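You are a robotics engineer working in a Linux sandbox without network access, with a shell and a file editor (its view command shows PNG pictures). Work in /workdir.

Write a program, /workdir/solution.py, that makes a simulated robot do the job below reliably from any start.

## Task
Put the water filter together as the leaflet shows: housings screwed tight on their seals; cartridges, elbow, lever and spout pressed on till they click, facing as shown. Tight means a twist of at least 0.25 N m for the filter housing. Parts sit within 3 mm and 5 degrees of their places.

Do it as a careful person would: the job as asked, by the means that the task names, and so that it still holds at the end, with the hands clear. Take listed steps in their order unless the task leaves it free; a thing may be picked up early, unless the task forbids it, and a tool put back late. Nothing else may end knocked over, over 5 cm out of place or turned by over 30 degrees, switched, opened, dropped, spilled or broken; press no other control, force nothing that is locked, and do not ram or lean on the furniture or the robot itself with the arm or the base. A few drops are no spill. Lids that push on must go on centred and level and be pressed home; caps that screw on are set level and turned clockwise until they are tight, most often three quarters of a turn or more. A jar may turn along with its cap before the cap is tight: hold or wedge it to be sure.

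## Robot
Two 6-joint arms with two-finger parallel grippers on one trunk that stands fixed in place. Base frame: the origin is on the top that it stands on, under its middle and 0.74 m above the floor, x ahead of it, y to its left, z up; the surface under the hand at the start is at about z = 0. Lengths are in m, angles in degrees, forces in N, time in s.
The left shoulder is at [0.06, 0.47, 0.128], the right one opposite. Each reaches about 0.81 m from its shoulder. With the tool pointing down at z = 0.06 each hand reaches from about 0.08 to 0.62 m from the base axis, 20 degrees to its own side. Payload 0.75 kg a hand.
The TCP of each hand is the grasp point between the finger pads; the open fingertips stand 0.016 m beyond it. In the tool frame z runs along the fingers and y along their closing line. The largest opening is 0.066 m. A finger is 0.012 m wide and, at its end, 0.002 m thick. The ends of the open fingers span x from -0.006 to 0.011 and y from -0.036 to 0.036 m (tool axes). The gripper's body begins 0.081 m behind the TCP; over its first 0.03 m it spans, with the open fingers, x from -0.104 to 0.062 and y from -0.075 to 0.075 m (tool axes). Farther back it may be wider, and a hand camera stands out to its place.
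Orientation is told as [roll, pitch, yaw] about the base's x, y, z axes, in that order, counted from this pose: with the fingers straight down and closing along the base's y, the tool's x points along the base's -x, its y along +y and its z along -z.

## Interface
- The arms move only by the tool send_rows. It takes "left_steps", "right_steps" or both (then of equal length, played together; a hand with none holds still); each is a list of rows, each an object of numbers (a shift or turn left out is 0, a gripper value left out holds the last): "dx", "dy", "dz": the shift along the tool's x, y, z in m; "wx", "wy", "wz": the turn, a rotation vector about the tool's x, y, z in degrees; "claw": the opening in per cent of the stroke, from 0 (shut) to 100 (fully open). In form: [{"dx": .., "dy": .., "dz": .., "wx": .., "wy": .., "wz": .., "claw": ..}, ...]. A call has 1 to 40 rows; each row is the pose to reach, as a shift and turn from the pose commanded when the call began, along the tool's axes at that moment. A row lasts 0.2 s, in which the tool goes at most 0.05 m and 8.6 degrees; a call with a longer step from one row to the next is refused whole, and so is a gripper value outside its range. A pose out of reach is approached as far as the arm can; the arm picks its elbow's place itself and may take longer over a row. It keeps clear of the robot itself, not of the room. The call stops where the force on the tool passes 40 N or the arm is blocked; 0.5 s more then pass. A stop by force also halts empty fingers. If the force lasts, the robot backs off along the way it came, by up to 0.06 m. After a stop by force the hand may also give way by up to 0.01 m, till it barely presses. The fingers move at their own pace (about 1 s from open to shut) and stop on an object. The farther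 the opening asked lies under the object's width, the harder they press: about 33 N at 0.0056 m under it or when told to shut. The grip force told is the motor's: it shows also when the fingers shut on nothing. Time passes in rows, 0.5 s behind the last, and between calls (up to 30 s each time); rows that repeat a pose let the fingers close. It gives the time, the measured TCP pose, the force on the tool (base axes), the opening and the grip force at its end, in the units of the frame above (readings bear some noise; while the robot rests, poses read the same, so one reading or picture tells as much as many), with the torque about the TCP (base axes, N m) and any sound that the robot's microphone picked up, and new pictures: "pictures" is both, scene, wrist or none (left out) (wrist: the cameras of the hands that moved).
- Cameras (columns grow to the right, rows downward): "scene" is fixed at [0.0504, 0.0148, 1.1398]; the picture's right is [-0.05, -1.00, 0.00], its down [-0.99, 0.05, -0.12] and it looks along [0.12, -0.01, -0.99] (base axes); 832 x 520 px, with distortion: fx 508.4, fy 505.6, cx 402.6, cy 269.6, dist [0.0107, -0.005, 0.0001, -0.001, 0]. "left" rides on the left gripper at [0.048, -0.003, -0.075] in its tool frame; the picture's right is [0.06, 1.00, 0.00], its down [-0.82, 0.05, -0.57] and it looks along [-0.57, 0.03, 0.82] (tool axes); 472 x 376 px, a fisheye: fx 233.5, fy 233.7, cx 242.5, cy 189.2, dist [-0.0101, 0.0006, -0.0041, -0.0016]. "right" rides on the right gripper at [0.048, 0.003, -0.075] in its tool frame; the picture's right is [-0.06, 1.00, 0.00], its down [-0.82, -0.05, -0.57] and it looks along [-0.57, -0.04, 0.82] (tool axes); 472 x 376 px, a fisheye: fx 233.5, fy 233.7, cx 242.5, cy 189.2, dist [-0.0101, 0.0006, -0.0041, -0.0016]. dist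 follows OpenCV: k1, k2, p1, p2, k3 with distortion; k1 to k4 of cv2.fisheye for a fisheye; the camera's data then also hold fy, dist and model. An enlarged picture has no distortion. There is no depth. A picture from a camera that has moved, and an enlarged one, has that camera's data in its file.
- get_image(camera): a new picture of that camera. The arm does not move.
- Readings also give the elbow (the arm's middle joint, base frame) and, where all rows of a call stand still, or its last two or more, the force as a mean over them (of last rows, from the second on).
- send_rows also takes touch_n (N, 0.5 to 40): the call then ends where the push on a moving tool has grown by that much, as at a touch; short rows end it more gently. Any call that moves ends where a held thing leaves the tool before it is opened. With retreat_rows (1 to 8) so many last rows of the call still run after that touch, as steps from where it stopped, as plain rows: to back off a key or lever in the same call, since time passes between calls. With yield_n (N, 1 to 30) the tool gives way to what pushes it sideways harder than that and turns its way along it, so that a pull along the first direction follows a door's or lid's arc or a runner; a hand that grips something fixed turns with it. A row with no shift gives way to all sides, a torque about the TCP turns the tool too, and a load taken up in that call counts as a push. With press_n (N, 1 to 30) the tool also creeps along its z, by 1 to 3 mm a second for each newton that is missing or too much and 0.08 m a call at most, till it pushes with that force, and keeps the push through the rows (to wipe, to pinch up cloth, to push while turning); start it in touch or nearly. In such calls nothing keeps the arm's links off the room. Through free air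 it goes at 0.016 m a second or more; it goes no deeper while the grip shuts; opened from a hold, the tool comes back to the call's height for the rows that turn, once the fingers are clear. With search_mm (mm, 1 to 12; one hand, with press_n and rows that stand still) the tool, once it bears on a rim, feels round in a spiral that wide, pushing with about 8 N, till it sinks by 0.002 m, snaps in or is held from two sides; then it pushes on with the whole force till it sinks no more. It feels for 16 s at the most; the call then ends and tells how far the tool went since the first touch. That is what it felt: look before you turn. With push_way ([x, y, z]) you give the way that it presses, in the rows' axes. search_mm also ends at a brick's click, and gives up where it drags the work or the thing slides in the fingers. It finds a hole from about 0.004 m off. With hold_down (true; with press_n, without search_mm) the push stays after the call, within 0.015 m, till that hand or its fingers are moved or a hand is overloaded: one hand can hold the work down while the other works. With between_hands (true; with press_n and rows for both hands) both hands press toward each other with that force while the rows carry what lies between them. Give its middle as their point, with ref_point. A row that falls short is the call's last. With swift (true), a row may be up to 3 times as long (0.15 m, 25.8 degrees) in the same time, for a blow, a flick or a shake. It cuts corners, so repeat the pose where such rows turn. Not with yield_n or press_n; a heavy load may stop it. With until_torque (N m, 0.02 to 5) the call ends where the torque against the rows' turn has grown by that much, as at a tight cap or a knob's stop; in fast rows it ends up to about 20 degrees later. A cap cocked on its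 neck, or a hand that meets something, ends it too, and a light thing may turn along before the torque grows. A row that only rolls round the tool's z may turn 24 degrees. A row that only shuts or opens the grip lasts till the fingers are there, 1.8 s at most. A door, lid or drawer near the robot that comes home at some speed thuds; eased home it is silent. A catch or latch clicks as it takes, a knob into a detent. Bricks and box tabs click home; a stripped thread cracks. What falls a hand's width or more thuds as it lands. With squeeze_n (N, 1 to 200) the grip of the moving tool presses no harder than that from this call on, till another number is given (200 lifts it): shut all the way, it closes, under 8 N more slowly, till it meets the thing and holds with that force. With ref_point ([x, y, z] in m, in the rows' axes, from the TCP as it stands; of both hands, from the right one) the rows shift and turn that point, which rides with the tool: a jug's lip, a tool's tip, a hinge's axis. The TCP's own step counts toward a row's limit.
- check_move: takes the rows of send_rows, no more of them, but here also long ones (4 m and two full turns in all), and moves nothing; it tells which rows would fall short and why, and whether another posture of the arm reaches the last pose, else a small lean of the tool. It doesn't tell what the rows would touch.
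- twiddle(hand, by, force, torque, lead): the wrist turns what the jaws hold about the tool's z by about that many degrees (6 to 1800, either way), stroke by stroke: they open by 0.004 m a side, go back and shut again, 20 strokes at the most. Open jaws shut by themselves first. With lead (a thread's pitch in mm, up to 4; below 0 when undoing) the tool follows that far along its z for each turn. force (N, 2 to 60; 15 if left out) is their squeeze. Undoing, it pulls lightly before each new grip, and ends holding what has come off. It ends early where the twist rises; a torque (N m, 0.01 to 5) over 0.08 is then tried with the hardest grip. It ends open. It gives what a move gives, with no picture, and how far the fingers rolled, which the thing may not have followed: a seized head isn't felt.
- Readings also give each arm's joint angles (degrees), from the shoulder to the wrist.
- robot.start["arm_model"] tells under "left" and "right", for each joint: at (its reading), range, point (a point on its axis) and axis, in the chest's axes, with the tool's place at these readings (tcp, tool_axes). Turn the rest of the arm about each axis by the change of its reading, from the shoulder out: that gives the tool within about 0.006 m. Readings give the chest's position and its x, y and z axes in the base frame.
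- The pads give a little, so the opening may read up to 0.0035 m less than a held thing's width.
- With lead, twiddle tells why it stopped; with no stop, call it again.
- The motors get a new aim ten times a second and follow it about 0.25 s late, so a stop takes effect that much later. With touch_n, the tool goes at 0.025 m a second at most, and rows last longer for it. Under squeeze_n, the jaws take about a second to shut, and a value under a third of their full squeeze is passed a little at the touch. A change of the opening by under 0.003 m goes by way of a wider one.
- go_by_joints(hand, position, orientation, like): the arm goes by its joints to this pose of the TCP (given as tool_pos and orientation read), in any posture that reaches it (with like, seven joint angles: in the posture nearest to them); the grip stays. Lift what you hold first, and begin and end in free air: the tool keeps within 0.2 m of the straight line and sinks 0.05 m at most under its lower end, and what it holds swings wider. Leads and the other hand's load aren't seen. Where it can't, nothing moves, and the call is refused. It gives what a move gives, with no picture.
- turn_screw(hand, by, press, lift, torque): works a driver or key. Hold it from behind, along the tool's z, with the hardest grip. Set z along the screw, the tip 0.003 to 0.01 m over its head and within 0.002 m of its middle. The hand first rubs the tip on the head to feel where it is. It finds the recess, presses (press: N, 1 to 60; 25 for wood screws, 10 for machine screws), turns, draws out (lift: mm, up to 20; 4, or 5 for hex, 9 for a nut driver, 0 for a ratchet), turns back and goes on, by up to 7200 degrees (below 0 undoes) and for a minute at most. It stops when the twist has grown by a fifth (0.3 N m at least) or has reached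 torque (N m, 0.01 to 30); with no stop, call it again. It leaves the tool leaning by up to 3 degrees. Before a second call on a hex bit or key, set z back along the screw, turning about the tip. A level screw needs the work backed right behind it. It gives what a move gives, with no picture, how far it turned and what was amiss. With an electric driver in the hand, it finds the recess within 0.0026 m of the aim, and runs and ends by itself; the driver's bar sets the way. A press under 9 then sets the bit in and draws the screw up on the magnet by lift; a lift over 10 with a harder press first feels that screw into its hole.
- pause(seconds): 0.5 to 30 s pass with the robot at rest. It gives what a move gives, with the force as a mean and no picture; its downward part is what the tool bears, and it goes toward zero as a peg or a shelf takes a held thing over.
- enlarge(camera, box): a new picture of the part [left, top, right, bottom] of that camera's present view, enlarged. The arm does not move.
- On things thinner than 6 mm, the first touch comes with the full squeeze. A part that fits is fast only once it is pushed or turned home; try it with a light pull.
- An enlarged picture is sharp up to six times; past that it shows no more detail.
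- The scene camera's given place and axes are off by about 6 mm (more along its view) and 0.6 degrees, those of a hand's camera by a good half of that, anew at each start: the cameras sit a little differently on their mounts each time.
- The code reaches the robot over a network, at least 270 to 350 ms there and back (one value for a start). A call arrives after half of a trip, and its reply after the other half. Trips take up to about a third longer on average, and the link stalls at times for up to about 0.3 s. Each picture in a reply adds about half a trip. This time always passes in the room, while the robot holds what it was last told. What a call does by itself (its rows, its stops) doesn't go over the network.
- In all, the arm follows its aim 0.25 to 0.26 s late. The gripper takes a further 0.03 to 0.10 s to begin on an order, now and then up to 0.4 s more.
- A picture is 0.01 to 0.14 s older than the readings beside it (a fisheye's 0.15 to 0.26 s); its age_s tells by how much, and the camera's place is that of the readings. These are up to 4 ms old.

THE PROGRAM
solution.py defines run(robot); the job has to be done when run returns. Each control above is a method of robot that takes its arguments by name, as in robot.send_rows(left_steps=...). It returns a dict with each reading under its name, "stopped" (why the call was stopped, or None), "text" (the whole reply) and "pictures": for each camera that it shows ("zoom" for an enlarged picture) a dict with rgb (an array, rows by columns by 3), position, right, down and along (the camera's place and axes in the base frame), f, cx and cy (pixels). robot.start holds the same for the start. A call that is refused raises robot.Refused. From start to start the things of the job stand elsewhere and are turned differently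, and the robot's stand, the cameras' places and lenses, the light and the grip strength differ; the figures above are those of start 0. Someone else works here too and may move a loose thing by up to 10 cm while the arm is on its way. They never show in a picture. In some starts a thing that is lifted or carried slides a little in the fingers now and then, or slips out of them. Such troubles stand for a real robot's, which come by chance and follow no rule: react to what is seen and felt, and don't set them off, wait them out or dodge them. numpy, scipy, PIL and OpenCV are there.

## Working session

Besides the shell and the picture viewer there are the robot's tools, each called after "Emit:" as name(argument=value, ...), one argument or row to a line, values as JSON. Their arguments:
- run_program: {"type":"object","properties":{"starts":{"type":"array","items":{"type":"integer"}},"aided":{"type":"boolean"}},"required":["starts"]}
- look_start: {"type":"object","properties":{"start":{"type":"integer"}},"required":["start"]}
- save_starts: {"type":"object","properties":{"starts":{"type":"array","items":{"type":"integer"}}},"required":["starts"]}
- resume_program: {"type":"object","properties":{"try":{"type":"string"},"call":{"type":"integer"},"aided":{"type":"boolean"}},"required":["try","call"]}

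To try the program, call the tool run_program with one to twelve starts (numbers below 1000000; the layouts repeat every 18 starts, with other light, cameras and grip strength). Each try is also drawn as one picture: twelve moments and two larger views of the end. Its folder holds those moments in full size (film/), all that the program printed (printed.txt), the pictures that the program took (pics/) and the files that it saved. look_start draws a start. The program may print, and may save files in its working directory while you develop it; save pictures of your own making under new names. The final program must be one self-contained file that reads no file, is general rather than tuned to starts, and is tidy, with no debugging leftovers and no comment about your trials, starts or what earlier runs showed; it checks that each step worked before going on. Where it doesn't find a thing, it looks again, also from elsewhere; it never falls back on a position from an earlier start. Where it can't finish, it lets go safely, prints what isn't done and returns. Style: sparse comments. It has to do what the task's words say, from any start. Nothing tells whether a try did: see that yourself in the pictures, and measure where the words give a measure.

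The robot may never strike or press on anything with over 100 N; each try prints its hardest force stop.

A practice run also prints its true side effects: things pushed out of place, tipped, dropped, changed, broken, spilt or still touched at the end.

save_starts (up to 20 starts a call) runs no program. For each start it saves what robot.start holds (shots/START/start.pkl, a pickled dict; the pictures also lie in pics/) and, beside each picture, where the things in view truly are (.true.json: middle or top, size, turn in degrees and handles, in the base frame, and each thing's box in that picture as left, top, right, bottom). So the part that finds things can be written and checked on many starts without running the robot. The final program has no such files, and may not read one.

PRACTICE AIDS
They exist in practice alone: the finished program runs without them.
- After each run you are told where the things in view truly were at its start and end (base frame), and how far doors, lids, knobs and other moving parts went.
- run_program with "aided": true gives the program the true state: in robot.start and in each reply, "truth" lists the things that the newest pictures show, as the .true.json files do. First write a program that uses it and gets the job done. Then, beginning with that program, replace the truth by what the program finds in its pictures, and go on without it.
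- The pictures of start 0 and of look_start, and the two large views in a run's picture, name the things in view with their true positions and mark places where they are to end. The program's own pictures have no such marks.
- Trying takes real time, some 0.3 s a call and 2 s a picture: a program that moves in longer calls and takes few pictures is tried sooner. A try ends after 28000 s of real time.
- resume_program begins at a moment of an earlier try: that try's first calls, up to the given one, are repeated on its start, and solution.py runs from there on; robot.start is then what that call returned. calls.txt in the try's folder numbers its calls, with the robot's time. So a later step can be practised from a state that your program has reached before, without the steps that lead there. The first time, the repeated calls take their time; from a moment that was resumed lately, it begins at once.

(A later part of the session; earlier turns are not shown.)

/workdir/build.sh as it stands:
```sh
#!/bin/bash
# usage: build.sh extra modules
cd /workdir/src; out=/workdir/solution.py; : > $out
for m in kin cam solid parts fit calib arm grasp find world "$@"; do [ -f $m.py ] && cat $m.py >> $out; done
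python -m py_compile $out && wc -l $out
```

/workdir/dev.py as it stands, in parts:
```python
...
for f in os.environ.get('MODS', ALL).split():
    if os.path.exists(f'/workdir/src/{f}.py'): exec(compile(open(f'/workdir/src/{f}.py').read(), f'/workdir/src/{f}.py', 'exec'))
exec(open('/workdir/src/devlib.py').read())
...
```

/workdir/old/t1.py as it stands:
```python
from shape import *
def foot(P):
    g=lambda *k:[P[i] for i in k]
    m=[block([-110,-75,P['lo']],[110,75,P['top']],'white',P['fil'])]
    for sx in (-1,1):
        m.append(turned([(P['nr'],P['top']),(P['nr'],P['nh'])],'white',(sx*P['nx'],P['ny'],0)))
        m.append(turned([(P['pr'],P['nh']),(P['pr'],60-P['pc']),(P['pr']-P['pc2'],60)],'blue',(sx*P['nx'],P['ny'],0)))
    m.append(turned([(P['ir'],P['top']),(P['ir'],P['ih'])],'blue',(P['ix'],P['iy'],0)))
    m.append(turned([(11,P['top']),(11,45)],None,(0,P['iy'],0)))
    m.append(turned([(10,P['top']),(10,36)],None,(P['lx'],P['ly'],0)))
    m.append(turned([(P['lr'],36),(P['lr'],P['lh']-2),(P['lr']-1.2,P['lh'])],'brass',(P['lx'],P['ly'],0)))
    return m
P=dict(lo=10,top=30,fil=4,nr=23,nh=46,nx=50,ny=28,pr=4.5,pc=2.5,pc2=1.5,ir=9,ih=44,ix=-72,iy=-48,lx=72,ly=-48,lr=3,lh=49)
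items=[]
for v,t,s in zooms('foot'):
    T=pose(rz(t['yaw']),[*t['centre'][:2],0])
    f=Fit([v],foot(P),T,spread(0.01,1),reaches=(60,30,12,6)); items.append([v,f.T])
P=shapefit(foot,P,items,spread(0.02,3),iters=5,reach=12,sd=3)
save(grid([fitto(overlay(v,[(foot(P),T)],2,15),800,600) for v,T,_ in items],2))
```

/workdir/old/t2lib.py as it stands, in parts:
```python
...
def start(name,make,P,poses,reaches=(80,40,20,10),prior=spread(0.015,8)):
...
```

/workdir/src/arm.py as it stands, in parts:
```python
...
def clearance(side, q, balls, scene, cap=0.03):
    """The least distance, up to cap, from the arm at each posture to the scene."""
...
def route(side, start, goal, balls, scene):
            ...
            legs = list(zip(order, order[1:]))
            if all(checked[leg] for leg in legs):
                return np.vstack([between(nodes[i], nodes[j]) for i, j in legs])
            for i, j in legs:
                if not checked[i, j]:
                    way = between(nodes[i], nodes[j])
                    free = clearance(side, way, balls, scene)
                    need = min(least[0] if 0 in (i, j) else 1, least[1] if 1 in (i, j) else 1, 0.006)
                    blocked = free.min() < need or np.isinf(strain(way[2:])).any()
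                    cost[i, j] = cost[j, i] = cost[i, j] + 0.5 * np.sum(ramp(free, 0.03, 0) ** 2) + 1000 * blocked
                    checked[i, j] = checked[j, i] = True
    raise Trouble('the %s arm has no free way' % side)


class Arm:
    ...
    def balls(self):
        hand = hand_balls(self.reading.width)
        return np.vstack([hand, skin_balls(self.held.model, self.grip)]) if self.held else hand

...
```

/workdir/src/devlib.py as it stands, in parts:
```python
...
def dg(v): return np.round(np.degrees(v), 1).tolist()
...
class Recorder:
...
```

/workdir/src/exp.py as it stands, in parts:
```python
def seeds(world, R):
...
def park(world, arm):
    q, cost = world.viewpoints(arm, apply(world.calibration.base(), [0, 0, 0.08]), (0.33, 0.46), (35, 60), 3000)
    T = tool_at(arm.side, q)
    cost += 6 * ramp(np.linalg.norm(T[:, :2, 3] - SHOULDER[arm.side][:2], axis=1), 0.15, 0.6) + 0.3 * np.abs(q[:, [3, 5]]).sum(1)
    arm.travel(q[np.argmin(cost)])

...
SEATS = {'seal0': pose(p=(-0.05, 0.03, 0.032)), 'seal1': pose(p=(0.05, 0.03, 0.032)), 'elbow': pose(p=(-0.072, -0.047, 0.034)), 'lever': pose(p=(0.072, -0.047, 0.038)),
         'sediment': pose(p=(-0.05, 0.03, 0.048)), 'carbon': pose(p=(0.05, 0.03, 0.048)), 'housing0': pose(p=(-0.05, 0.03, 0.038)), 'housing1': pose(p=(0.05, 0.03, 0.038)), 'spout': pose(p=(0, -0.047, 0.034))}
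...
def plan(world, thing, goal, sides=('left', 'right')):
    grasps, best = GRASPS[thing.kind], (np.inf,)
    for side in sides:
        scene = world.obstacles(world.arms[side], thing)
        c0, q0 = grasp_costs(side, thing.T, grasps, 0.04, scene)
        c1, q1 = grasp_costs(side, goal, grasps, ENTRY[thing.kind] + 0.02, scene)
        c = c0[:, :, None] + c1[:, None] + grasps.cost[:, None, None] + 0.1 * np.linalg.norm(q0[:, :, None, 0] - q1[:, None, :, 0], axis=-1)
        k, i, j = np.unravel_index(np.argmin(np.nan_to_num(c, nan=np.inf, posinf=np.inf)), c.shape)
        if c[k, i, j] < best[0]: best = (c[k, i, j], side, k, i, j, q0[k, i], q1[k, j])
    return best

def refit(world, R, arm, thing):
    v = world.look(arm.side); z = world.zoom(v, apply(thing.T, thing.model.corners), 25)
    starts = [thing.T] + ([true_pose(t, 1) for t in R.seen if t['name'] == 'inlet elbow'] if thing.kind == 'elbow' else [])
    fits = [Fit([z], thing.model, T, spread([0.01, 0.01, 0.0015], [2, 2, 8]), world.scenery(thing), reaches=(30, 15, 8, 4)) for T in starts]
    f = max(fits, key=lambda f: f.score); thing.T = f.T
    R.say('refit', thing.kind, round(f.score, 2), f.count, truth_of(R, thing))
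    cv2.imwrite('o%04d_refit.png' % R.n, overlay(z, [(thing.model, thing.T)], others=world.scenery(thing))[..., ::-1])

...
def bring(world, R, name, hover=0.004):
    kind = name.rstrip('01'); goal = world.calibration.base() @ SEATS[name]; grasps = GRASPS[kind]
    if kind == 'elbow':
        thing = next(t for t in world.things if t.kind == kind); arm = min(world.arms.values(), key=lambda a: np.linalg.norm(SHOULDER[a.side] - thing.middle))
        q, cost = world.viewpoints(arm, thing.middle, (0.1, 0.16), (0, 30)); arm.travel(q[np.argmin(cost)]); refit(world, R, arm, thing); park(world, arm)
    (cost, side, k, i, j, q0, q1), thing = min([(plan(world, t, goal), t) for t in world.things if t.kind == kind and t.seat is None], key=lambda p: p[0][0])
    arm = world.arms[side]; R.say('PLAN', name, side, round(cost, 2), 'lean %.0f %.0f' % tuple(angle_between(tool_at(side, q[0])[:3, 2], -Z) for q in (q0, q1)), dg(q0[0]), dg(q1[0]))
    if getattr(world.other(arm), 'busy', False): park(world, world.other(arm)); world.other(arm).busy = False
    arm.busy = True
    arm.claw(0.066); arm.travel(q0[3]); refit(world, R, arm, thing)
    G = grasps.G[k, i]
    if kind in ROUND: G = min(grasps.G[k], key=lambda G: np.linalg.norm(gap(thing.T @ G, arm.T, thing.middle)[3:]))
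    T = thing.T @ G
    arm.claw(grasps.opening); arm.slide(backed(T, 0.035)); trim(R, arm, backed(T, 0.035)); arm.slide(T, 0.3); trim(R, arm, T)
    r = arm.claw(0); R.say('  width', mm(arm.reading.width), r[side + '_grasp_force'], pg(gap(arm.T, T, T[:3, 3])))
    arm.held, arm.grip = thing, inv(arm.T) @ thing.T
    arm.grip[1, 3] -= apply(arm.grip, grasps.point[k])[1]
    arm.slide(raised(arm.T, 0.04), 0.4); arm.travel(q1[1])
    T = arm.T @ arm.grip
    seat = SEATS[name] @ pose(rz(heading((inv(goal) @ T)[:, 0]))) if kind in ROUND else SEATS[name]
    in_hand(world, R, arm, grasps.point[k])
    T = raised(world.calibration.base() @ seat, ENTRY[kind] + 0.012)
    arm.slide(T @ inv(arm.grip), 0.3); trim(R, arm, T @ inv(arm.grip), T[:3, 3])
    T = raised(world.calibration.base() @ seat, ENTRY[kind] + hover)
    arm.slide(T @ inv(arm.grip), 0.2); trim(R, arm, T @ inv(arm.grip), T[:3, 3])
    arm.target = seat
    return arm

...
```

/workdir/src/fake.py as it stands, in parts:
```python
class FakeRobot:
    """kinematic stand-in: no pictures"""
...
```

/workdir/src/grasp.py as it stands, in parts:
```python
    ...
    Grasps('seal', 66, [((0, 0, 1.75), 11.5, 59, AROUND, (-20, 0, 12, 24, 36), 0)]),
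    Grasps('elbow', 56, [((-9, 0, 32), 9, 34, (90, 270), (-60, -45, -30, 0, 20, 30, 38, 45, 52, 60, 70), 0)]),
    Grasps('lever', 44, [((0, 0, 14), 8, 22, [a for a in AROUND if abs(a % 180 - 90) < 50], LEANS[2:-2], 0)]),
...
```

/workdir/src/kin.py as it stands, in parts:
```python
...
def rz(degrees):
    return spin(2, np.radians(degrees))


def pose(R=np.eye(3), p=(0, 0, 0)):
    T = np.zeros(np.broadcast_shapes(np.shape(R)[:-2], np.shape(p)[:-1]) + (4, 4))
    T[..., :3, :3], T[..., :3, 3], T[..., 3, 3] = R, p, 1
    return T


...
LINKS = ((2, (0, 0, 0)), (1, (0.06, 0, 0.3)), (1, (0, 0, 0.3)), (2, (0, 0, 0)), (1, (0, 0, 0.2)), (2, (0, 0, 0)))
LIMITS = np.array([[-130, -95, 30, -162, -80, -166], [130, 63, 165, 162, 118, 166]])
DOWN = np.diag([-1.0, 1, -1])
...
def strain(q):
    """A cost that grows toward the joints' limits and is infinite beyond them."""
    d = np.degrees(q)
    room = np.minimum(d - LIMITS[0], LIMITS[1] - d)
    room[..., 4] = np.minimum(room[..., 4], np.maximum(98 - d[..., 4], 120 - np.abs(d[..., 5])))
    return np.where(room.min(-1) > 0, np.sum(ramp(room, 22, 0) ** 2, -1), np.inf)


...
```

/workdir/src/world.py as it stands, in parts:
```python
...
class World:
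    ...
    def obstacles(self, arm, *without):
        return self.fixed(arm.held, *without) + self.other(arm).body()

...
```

```bash
cd /workdir
sed -i "s/((-9, 0, 32), 9, 34/((-9, 0, 32), 12, 34/" src/grasp.py
sed -i "s/c1, q1 = grasp_costs(side, goal, grasps/c1, q1 = grasp_costs(side, raised(goal, 0.005 * (thing.kind == 'seal')), grasps/" src/exp.py
cat > t2.py <<'E'
import os; os.environ['MODS']='kin cam solid parts fit calib arm grasp world exp fake'
from dev import *
os.chdir('tmp')
R=Recorder(FakeRobot(1)); w=World(R); R.seen=R.start['truth']; seeds(w,R)
park(w,w.arms['left']); a=w.arms['right']
print(dg(a.q),strain(a.q),a.T[:3,3],[clearance('right',a.q,a.balls(),[s]).round(3) for s in w.obstacles(a)])
E
OMP_NUM_THREADS=1 python t2.py; OMP_NUM_THREADS=1 python t1.py | cut -c1-100
```

```text
[55.8, 41.2, 27.5, -0.0, 112.3, 55.6] inf [ 0.3519 -0.0412  0.2237] [np.float64(0.03), np.float64(0.03), np.float64(0.03), np.float64(0.03), np.float64(0.03), np.float64(0.03), np.float64(0.03), np.float64(0.03), np.float64(0.03), np.float64(0.03), np.float64(0.03), np.float64(0.03), np.float64(0.03), np.float64(0.03), np.float64(0.03), np.float64(0.03), np.float64(0.03), np.float64(0.03)]
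0 sea:l0.4/0,0 sea:l0.3/0,0 elb:l2.3/45,45 lev:r1.5/24,24 sed:l0.1/12,12 car:l0.1/0,0 hou:r0.2/24,24
1 park the right arm has no free way
1 sea:l0.2/0,0 sea:l0.7/0,0 elb:-- lev:r0.2/12,12 sed:l0.1/0,0 car:l0.4/36,36 hou:l1.2/60,60 hou:r1.
2 sea:l0.2/0,0 sea:l0.3/0,0 elb:-- lev:l0.2/12,12 sed:l0.1/0,0 car:l0.1/0,0 hou:r0.8/48,48 hou:r1.6/
3 sea:l0.5/0,0 sea:l1.6/24,24 elb:-- lev:r0.3/0,0 sed:l0.2/12,12 car:l0.7/36,36 hou:r0.4/36,36 hou:r
4 sea:l0.3/0,0 sea:l1.3/20,20 elb:-- lev:r0.5/0,0 sed:l0.1/12,12 car:r0.1/12,12 hou:r0.5/36,36 hou:r
5 sea:l0.2/0,0 sea:l0.4/0,0 elb:-- lev:r0.2/0,0 sed:l0.1/0,0 car:l0.2/12,12 hou:l0.5/36,36 hou:r0.4/
6 sea:l1.2/20,20 sea:-- elb:-- lev:r0.1/0,0 sed:r0.2/24,24 car:r0.1/12,12 hou:l0.7/48,48 hou:r0.4/24
7 sea:l1.3/20,20 sea:l0.3/0,0 elb:r1.9/30,60 lev:r0.1/0,0 sed:l0.9/30,30 car:l0.1/12,12 hou:r0.1/12,
8 sea:l0.2/0,0 sea:l0.3/0,0 elb:l1.8/38,52 lev:r1.9/36,36 sed:l0.1/0,0 car:l0.1/0,0 hou:r0.5/36,36 h
9 sea:l0.3/0,0 sea:l0.5/0,0 elb:-- lev:r0.6/24,24 sed:l0.2/12,12 car:l0.1/0,0 hou:r0.2/12,12 hou:r0.
10 sea:l0.2/0,0 sea:l0.3/0,0 elb:-- lev:l0.2/12,12 sed:l0.1/0,0 car:-- hou:l0.5/36,36 hou:l1.9/60,60
11 sea:l0.4/0,0 sea:l0.3/0,0 elb:-- lev:l0.3/0,0 sed:l0.2/24,24 car:l0.0/0,0 hou:l1.1/60,60 hou:r1.1
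12 sea:l0.5/0,0 sea:l1.7/24,24 elb:-- lev:r0.2/0,0 sed:l0.2/12,12 car:l0.5/36,36 hou:r0.2/24,24 hou:
13 sea:l0.3/0,0 sea:l0.7/12,12 elb:-- lev:r0.3/0,0 sed:l0.1/12,12 car:-- hou:l0.2/24,24 hou:r0.5/36,
14 sea:l0.2/0,0 sea:l0.3/0,0 elb:l1.6/30,60 lev:r0.3/12,12 sed:l0.1/0,0 car:l0.1/12,12 hou:r0.5/36,3
15 sea:l0.3/0,0 sea:l0.4/0,0 elb:-- lev:r0.3/24,24 sed:l0.2/0,0 car:l0.1/0,0 hou:l0.5/36,36 hou:r0.4
16 sea:l0.3/0,0 sea:l1.0/0,0 elb:-- lev:r0.4/12,12 sed:l0.1/0,0 car:r0.2/24,24 hou:r0.3/24,24 hou:r0
17 sea:l0.2/0,0 sea:l0.6/12,12 elb:l1.9/46,60 lev:r0.2/0,0 sed:l0.2/0,0 car:r0.1/12,12 hou:l0.2/24,2
[array([0.14, 0.3 , 0.34]), array([ 0.12, -0.29,  0.42])]
```

```bash
cd /workdir
python - <<'E'
import re
def sub(f,a,b):
    s=open(f).read(); assert a in s,(f,a); open(f,'w').write(s.replace(a,b))
sub('src/kin.py','[-130, -95, 30,','[-130, -95, 26,')
sub('src/arm.py',"blocked = free.min() < need or np.isinf(strain(way[2:])).any()","beyond = np.isinf(strain(way))\n                    blocked = free.min() < need or beyond.any() and not beyond[[0, -1]].any()")
sub('src/exp.py',"refit(world, R, arm, thing); park(world, arm)\n","""refit(world, R, arm, thing); park(world, arm)
        yaw = min(range(0, 360, 30), key=lambda a: plan(world, thing, goal @ pose(rz(a)))[0] + 2 * (a != 0))
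        R.say('elbow yaw', yaw); SEATS[name] = SEATS[name] @ pose(rz(yaw)); goal = goal @ pose(rz(yaw))
""")
E
cat > sub.py <<'E'
def sub(f,a,b,n=1):
    f=f if '/' in f else f'/workdir/src/{f}.py'
    s=open(f).read(); assert s.count(a)>=1,(f,a); assert n is None or s.count(a)==n,(f,a,s.count(a)); open(f,'w').write(s.replace(a,b))
E
./build.sh devlib exp exp1
```

```text
1111 /workdir/solution.py
```

Emit:
run_program(
  starts=[14,17],
  aided=true,
)

```text
start 14: the program ran to its end; ended at 257 s after 147 calls; force stops 2, the hardest at 44 N; side effects: none; picture: runs/008_start14/film.png
truly, at the start (base frame, m): water filter foot middle [0.228, 0.029, 0.03], turned -75.0 degrees; filter seal middle [0.289, 0.412, 0.015], turned 94.0 degrees; filter seal middle [0.297, 0.303, 0.015], turned 94.0 degrees; inlet elbow middle [0.469, 0.103, 0.008], turned 166.0 degrees; flow lever middle [0.188, -0.304, 0.012], turned -2.0 degrees; sediment cartridge middle [0.418, 0.376, 0.054], turned 26.0 degrees; carbon cartridge middle [0.425, 0.026, 0.05], turned 14.0 degrees; filter housing middle [0.151, -0.186, 0.072], turned -15.0 degrees; filter housing middle [0.425, -0.104, 0.072], turned -83.0 degrees; filter spout middle [0.421, -0.318, 0.088], turned -88.0 degrees; grey housing tray middle [0.357, -0.32, 0.01], turned -88.0 degrees; filter leaflet middle [0.625, 0.01, 0.133], turned -90.0 degrees; grey cartridge tray middle [0.368, 0.363, 0.01], turned -86.0 degrees
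truly, at the end (base frame, m): water filter foot middle [0.228, 0.029, 0.03], turned -75.0 degrees; filter seal middle [0.271, -0.012, 0.034], turned 45.0 degrees; filter seal middle [0.243, 0.085, 0.034], turned 50.0 degrees; inlet elbow middle [0.106, -0.096, 0.008], turned 103.0 degrees; flow lever middle [0.188, -0.304, 0.012], turned -2.0 degrees; sediment cartridge middle [0.418, 0.376, 0.054], turned 26.0 degrees; carbon cartridge middle [0.425, 0.026, 0.05], turned 14.0 degrees; filter housing middle [0.151, -0.186, 0.072], turned -15.0 degrees; filter housing middle [0.425, -0.104, 0.072], turned -83.0 degrees; filter spout middle [0.421, -0.318, 0.088], turned -88.0 degrees; grey housing tray middle [0.357, -0.32, 0.01], turned -88.0 degrees
im
    arm.trim(T, about)
    ~~~~~~~~^^^^^^^^^^
  File "solution.py", line 759, in trim
    self.run_free([self.q - np.linalg.solve(J.T @ J + np.diag(stiff ** 2), J.T @ miss)], 0.5)
    ~~~~~~~~~~~~~^^^^^^^^^^^^^^^^^^^^^^^^^^^^^^^^^^^^^^^^^^^^^^^^^^^^^^^^^^^^^^^^^^^^^^^^^^^^
  File "solution.py", line 738, in run_free
    raise Trouble('the %s arm was stopped: %s' % (self.side, stopped))
<run_path>.Trouble: the right arm was stopped: stopped in row 2 (right hand): the force on the tool passed its limit at 44 N (the readings are from after the stop); the commanded pose is now the measured one

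cpu 6.348893283 calls 148

start 17: the program ran to its end; ended at 495 s after 300 calls; force stops 2, the hardest at 40 N; side effects: filter housing1 is still touched; picture: runs/008_start17/film.png
truly, at the start (base frame, m): water filter foot middle [0.199, -0.02, 0.03], turned -64.0 degrees; filter seal middle [0.22, 0.33, 0.015], turned 90.0 degrees; filter seal middle [0.22, 0.22, 0.015], turned 90.0 degrees; inlet elbow middle [0.148, 0.291, 0.012], turned -75.0 degrees; flow lever middle [0.403, -0.147, 0.012], turned -180.0 degrees; sediment cartridge middle [0.344, 0.448, 0.05], turned -140.0 degrees; carbon cartridge middle [0.418, -0.076, 0.05], turned -8.0 degrees; filter housing middle [0.405, 0.027, 0.072], turned 157.0 degrees; filter housing middle [0.231, -0.267, 0.076], turned -153.0 degrees; filter spout middle [0.35, -0.393, 0.088], turned -105.0 degrees; filter leaflet middle [0.565, -0.031, 0.133], turned -90.0 degrees; grey housing tray middle [0.288, -0.376, 0.01], turned -105.0 degrees; grey cartridge tray middle [0.295, 0.275, 0.01], turned -90.0 degrees
truly, at the end (base frame, m): water filter foot middle [0.2, -0.02, 0.03], turned -64.0 degrees; filter seal middle [0.248, -0.052, 0.034], turned 116.0 degrees; filter seal middle [0.204, 0.037, 0.034], turned 77.0 degrees; inlet elbow middle [0.122, 0.032, 0.055], turned -65.0 degrees; flow lever middle [0.176, -0.112, 0.052], turned -64.0 degrees; sediment cartridge middle [0.204, 0.039, 0.099], turned 151.0 degrees; carbon cartridge middle [0.248, -0.049, 0.099], turned 15.0 degrees; filter housing middle [0.199, 0.034, 0.223], turned 135.0 degrees; filter housing middle [0.231, -0.267, 0.076], turned -153.0 degrees; filter spout middle [0.35, -0.393, 0.088], turned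 -105.0 degrees; grey cartridge tray middle [0.295, 0.275, 0.01], turned -90.0 degrees; grey housing tray middle [0.288, -0.376, 0.01], turned -105.0 degrees; filter leaflet middle [0.565, -0.031, 0.133], turned -90.0 degrees
rim(R, arm, T, goal[:3, 3]); state(world, R, arm, 'lowered')
                                             ~~~~~~~~~^^^^^^^^
  File "solution.py", line 741, in slide
    self.run_free(straight(self.side, self.q, T), speed)
    ~~~~~~~~~~~~~^^^^^^^^^^^^^^^^^^^^^^^^^^^^^^^^^^^^^^^
  File "solution.py", line 738, in run_free
    raise Trouble('the %s arm was stopped: %s' % (self.side, stopped))
<run_path>.Trouble: the left arm was stopped: stopped in row 8 (left hand): the force on the tool passed its limit at 40 N (the readings are from after the stop); the commanded pose is now the measured one

cpu 9.959358484 calls 301
```

```bash
cd /workdir; cut -c1-330 runs/008_start17/dev.txt | grep -v '^ *File\|^    \|in hand own\|in hand far' | head -130
```

```text
[1 4s] send_rows {} head pan, tilt: [3.0, 54.4]
[2 7s] send_rows {} head pan, tilt: [3.0, 54.4]
[4 7s] cal left True 0.84 143 None [-0.2, 0.1, -0.5, -1.8, 1.1, -1.2] [-0.3, -1.5, -1.5]
[5 12s] send_rows {} head pan, tilt: [3.0, 54.4]
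[6 12s] cal left True 0.92 261 (np.True_, np.float64(0.85)) [0.6, -0.0, 0.0, -2.8, 1.5, 0.2] [3.5, -1.3, -1.8]
[7 16s] send_rows {} head pan, tilt: [3.0, 54.4]
[8 16s] cal left True 0.85 247 (np.True_, np.float64(0.73)) [0.7, 0.1, -0.1, -2.7, 1.6, 0.7] [2.8, -1.5, -1.8]
[9 21s] send_rows {} head pan, tilt: [3.0, 54.4]
[10 21s] cal left True 0.9 230 None [0.5, 0.2, -0.4, -2.5, 1.5, 0.3] [3.1, -1.3, -1.8]
[11 29s] send_rows {} head pan, tilt: [3.0, 54.4]
[12 29s] cal right True 0.92 135 None [-0.0, 0.2, -0.1, -3.0, -0.7, -0.3] [-0.2, 1.4, -0.2]
[13 34s] send_rows {} head pan, tilt: [3.0, 54.4]
[14 34s] cal right True 0.97 243 (np.True_, np.float64(0.88)) [0.5, 0.9, -0.1, -4.0, -1.2, -0.0] [-0.1, -1.2, 1.5]
[15 38s] send_rows {} head pan, tilt: [3.0, 54.4]
[16 38s] cal right True 0.99 271 (np.True_, np.float64(0.86)) [0.7, 1.0, -0.5, -4.0, -0.7, 0.6] [0.5, -1.2, 2.1]
[17 41s] send_rows {} head pan, tilt: [3.0, 54.4]
[18 41s] cal right True 0.98 239 None [0.7, 0.8, -0.3, -3.9, -0.8, 0.5] [0.4, -1.2, 2.1]
[19 46s] send_rows {} head pan, tilt: [3.0, 54.4]
[19 46s] base est-true [4.1, -3.1, 5.3] yaw -63.1/-64 tilt 0.0/0
[19 46s] PLAN seal0 left 0.22 lean 0 0 [-57.0, 2.5, 128.9, 0.0, 48.6, -57.0] [-71.1, 26.1, 87.6, 0.0, 66.3, -53.0]
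[20 47s] send_rows {} head pan, tilt: [3.0, 54.4]
[21 50s] send_rows {} head pan, tilt: [3.0, 54.4]
[23 50s] refit seal 0.91 487 est-true [0.0, -3.5, 0.3] yaw 87.8/90 tilt 0.5/0
[24 52s] send_rows {} head pan, tilt: [3.0, 54.4]
[25 54s] send_rows {} head pan, tilt: [3.0, 54.4]
[26 56s] send_rows {} head pan, tilt: [3.0, 54.4]
[27 57s] send_rows {} head pan, tilt: [3.0, 54.4]
[28 58s] send_rows {} head pan, tilt: [3.0, 54.4]
[29 60s] send_rows {} head pan, tilt: [3.0, 54.4]
[29 60s]   trim [-0.6, -1.0, 1.0] [0.1, -0.0, -0.2] -> [-0.2, 1.0, -1.1] [0.1, -0.2, 0.1] 4
[30 62s] send_rows {} head pan, tilt: [3.0, 54.4]
[31 63s] send_rows {} head pan, tilt: [3.0, 54.4]
[32 64s] send_rows {} head pan, tilt: [3.0, 54.4]
[33 65s] send_rows {} head pan, tilt: [3.0, 54.4]
[34 66s] send_rows {} head pan, tilt: [3.0, 54.4]
[34 66s]   trim [0.5, -0.6, 0.2] [0.0, 0.2, -0.1] -> [-0.3, -0.2, -0.6] [-0.0, 0.2, 0.1] 4
[35 68s] send_rows {} head pan, tilt: [3.0, 54.4]
[35 68s]   width 57.7 27.6 [-0.3, -0.2, -0.4] [-0.0, 0.4, 0.0]
[36 70s] send_rows {} head pan, tilt: [3.0, 54.4]
[37 73s] send_rows {} head pan, tilt: [3.0, 54.4]
[40 73s]   in hand both 0.72 368 [1.1, -1.1, -0.0] [-2.2, -0.2, -1.9] est-true [2.8, -2.2, -0.7] yaw 69.7/74 tilt 2.4/2
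[40 73s]   base fits True 0.9 278 False 0.42 405
[41 77s] send_rows {} head pan, tilt: [3.0, 54.4]
[42 78s] send_rows {} head pan, tilt: [3.0, 54.4]
[42 78s]   trim [0.1, -0.7, 0.4] [-0.0, -0.0, 0.2] -> [-0.1, 0.2, -0.1] [0.3, -0.0, -0.0] 1
[43 80s] send_rows {} head pan, tilt: [3.0, 54.4]
[44 81s] send_rows {} head pan, tilt: [3.0, 54.4]
[45 82s] send_rows {} head pan, tilt: [3.0, 54.4]
[45 82s]   trim [1.2, -1.8, 2.0] [-0.2, -0.1, -0.0] -> [0.2, 0.1, 0.6] [-0.2, -0.1, 0.1] 2
[46 82s]   hover off seat [0.2, 0.1, 20.6] [-0.2, -0.1, 0.1] ([1.6, -4.0, -5.6], [-0.27, 0.02, 0.0]) w 57.7 est-true [2.7, -3.6, -0.7] yaw 71.7/76 tilt 0.2/0
[47 85s] send_rows {'touch_n': 8} head pan, tilt: [3.0, 54.4] | stopped in row 7 (left hand): the force on the tool changed by as much as was asked; the commanded pose now lies on the row's line, as far along as the tool got
[48 85s]   lowered off seat [0.6, 0.6, 21.3] [-0.0, -0.2, -0.1] ([-4.3, 12.7, -2.6], [-0.24, -0.15, -0.05]) w 57.7 est-true [3.1, -3.2, -1.0] yaw 71.6/76 tilt 0.2/0
[49 86s] send_rows {} head pan, tilt: [3.0, 54.4]
[50 89s] send_rows {} head pan, tilt: [3.0, 54.4]
[51 89s]   released est-true [2.5, -1.8, -0.3] yaw 71.6/77 tilt 0.0/0 | base est-true [3.5, -2.9, 5.3] yaw -63.0/-64 tilt 0.0/0
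[51 89s] PLAN seal1 left 0.64 lean 12 12 [-31.3, -8.3, 143.0, -13.4, 51.9, 127.6] [-66.3, 41.0, 62.3, -10.6, 70.4, 59.7]
[52 91s] send_rows {} head pan, tilt: [3.0, 54.4]
[53 96s] send_rows {} head pan, tilt: [3.0, 54.4]
[55 96s] refit seal 0.93 461 est-true [-1.4, -3.2, 0.8] yaw 91.3/90 tilt 0.7/0
[56 98s] send_rows {} head pan, tilt: [3.0, 54.4]
[57 100s] send_rows {} head pan, tilt: [3.0, 54.4]
[58 101s] send_rows {} head pan, tilt: [3.0, 54.4]
[59 102s] send_rows {} head pan, tilt: [3.0, 54.4]
[60 104s] send_rows {} head pan, tilt: [3.0, 54.4]
[61 105s] send_rows {} head pan, tilt: [3.0, 54.4]
[61 105s]   trim [-0.9, -0.1, -0.6] [0.0, 0.4, -0.3] -> [-0.5, 0.3, -0.8] [0.2, 0.1, 0.2] 4
[62 107s] send_rows {} head pan, tilt: [3.0, 54.4]
[63 108s] send_rows {} head pan, tilt: [3.0, 54.4]
[64 109s] send_rows {} head pan, tilt: [3.0, 54.4]
[64 109s]   trim [0.7, -0.5, 0.0] [0.1, -0.0, 0.2] -> [-0.3, -0.2, -0.2] [-0.0, 0.2, -0.1] 2
[65 111s] send_rows {} head pan, tilt: [3.0, 54.4]
[65 111s]   width 57.5 27.1 [0.2, 0.1, -0.2] [0.0, -0.3, -0.1]
[66 113s] send_rows {} head pan, tilt: [3.0, 54.4]
[67 118s] send_rows {} head pan, tilt: [3.0, 54.4]
[70 118s]   in hand both 0.63 446 [0.6, -0.2, 0.6] [-2.7, -1.8, 0.6] est-true [3.6, -1.4, -0.6] yaw 117.7/116 tilt 3.1/3
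[70 118s]   base fits True 0.86 307 False 0.85 421
[71 122s] send_rows {} head pan, tilt: [3.0, 54.4]
[72 123s] send_rows {} head pan, tilt: [3.0, 54.4]
[73 124s] send_rows {} head pan, tilt: [3.0, 54.4]
[74 126s] send_rows {} head pan, tilt: [3.0, 54.4]
[75 127s] send_rows {} head pan, tilt: [3.0, 54.4]
[75 127s]   trim [-0.6, -1.0, 1.4] [-0.4, 0.0, 0.6] -> [0.3, -0.1, -0.9] [-0.0, 0.0, -0.1] 4
[76 129s] send_rows {} head pan, tilt: [3.0, 54.4]
[77 130s] send_rows {} head pan, tilt: [3.0, 54.4]
[78 132s] send_rows {} head pan, tilt: [3.0, 54.4]
[79 134s] send_rows {} head pan, tilt: [3.0, 54.4]
[80 135s] send_rows {} head pan, tilt: [3.0, 54.4]
[80 135s]   trim [-1.3, 1.7, -0.9] [0.4, 0.0, -0.3] -> [-0.6, 1.9, 0.1] [0.4, 0.3, -0.0] 4
[81 135s]   hover off seat [-0.6, 1.9, 20.1] [0.4, 0.3, -0.0] ([0.2, -0.6, 2.7], [-0.09, -0.12, 0.04]) w 57.5 est-true [3.4, -1.9, -1.1] yaw 117.2/115 tilt 0.5/1
[82 138s] send_rows {'touch_n': 8} head pan, tilt: [3.0, 54.4] | stopped in row 7 (left hand): the force on the tool changed by as much as was asked; the commanded pose now lies on the row's line, as far along as the tool got
[83 138s]   lowered off seat [-0.1, -0.6, 5.7] [-0.2, -0.0, -0.3] ([0.2, 0.8, -0.3], [-0.22, -0.12, 0.07]) w 57.5 est-true [3.8, -2.4, -0.6] yaw 116.8/115 tilt 0.2/1
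[84 140s] send_rows {} head pan, tilt: [3.0, 54.4]
[85 143s] send_rows {} head pan, tilt: [3.0, 54.4]
[86 143s]   released est-true [3.9, -1.8, -0.3] yaw 117.2/116 tilt 0.0/0 | base est-true [3.5, -2.9, 5.3] yaw -63.0/-64 tilt 0.0/0
[87 149s] send_rows {} head pan, tilt: [3.0, 54.4]
[89 149s] refit elbow 0.96 232 est-true [-3.0, -4.3, 0.1] yaw -73.6/-75 tilt 107.0/106
[90 156s] send_rows {} head pan, tilt: [3.0, 54.4]
[90 156s] elbow yaw 0
[90 156s] PLAN elbow left 2.94 lean 47 60 [-109.3, 7.4, 145.2, 42.9, 65.0, 20.8] [-57.8, 27.9, 101.7, -63.2, 75.0, 127.4]
[91 157s] send_rows {} head pan, tilt: [3.0, 54.4]
[92 163s] send_rows {} head pan, tilt: [3.0, 54.4]
[94 163s] refit elbow 0.88 235 est-true [-5.9, -3.1, -2.1] yaw -73.4/-75 tilt 105.3/106
[95 165s] send_rows {} head pan, tilt: [3.0, 54.4]
[96 167s] send_rows {} head pan, tilt: [3.0, 54.4]
[97 168s] send_rows {} head pan, tilt: [3.0, 54.4]
[98 169s] send_rows {} head pan, tilt: [3.0, 54.4]
[99 170s] send_rows {} head pan, tilt: [3.0, 54.4]
[100 172s] send_rows {} head pan, tilt: [3.0, 54.4]
[100 172s]   trim [0.4, 0.0, 0.6] [0.0, -0.1, 0.5] -> [-0.6, -1.4, 0.9] [-0.1, 0.0, -0.2] 4
[101 174s] send_rows {} head pan, tilt: [3.0, 54.4]
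[102 175s] send_rows {} head pan, tilt: [3.0, 54.4]
[103 176s] send_rows {} head pan, tilt: [3.0, 54.4]
[104 177s] send_rows {} head pan, tilt: [3.0, 54.4]
[105 178s] send_rows {} head pan, tilt: [3.0, 54.4]
[105 178s]   trim [-2.4, -0.3, 0.6] [-0.4, 0.1, -0.0] -> [0.8, -0.0, 0.4] [0.1, -0.1, -0.0] 4
[106 180s] send_rows {} head pan, tilt: [3.0, 54.4]
[106 180s]   width 33.1 26.5 [1.1, 4.8, -0.5] [0.4, -0.4, 1.0]
[107 182s] send_rows {} head pan, tilt: [3.0, 54.4]
[108 189s] send_rows {} head pan, tilt: [3.0, 54.4]
[111 189s]   in hand both 0.47 199 [0.3, 0.6, -2.5] [2.6, 2.5, -0.3] est-true [2.8, -4.5, -0.3] yaw -62.5/-65 tilt 2.7/3
[111 189s]   base fits True 0.8 189 False 0.98 407
[112 192s] send_rows {} head pan, tilt: [3.0, 54.4]
[113 194s] send_rows {} head pan, tilt: [3.0, 54.4]
[113 194s]   trim [-0.4, -0.0, -1.7] [0.3, 0.2, 0.0] -> [0.2, 0.3, -0.5] [-0.1, -0.1, -0.2] 1
[114 195s] send_rows {} head pan, tilt: [3.0, 54.4]
[115 197s] send_rows {} head pan, tilt: [3.0, 54.4]
[116 198s] send_rows {} head pan, tilt: [3.0, 54.4]
[117 199s] send_rows {} head pan, tilt: [3.0, 54.4]
[118 201s] send_rows {} head pan, tilt: [3.0, 54.4]
[118 201s]   trim [-0.7, -0.5, 2.0] [-0.3, -0.1, -0.1] -> [0.5, 2.0, -1.6] [0.5, -0.1, 0.1] 4
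```

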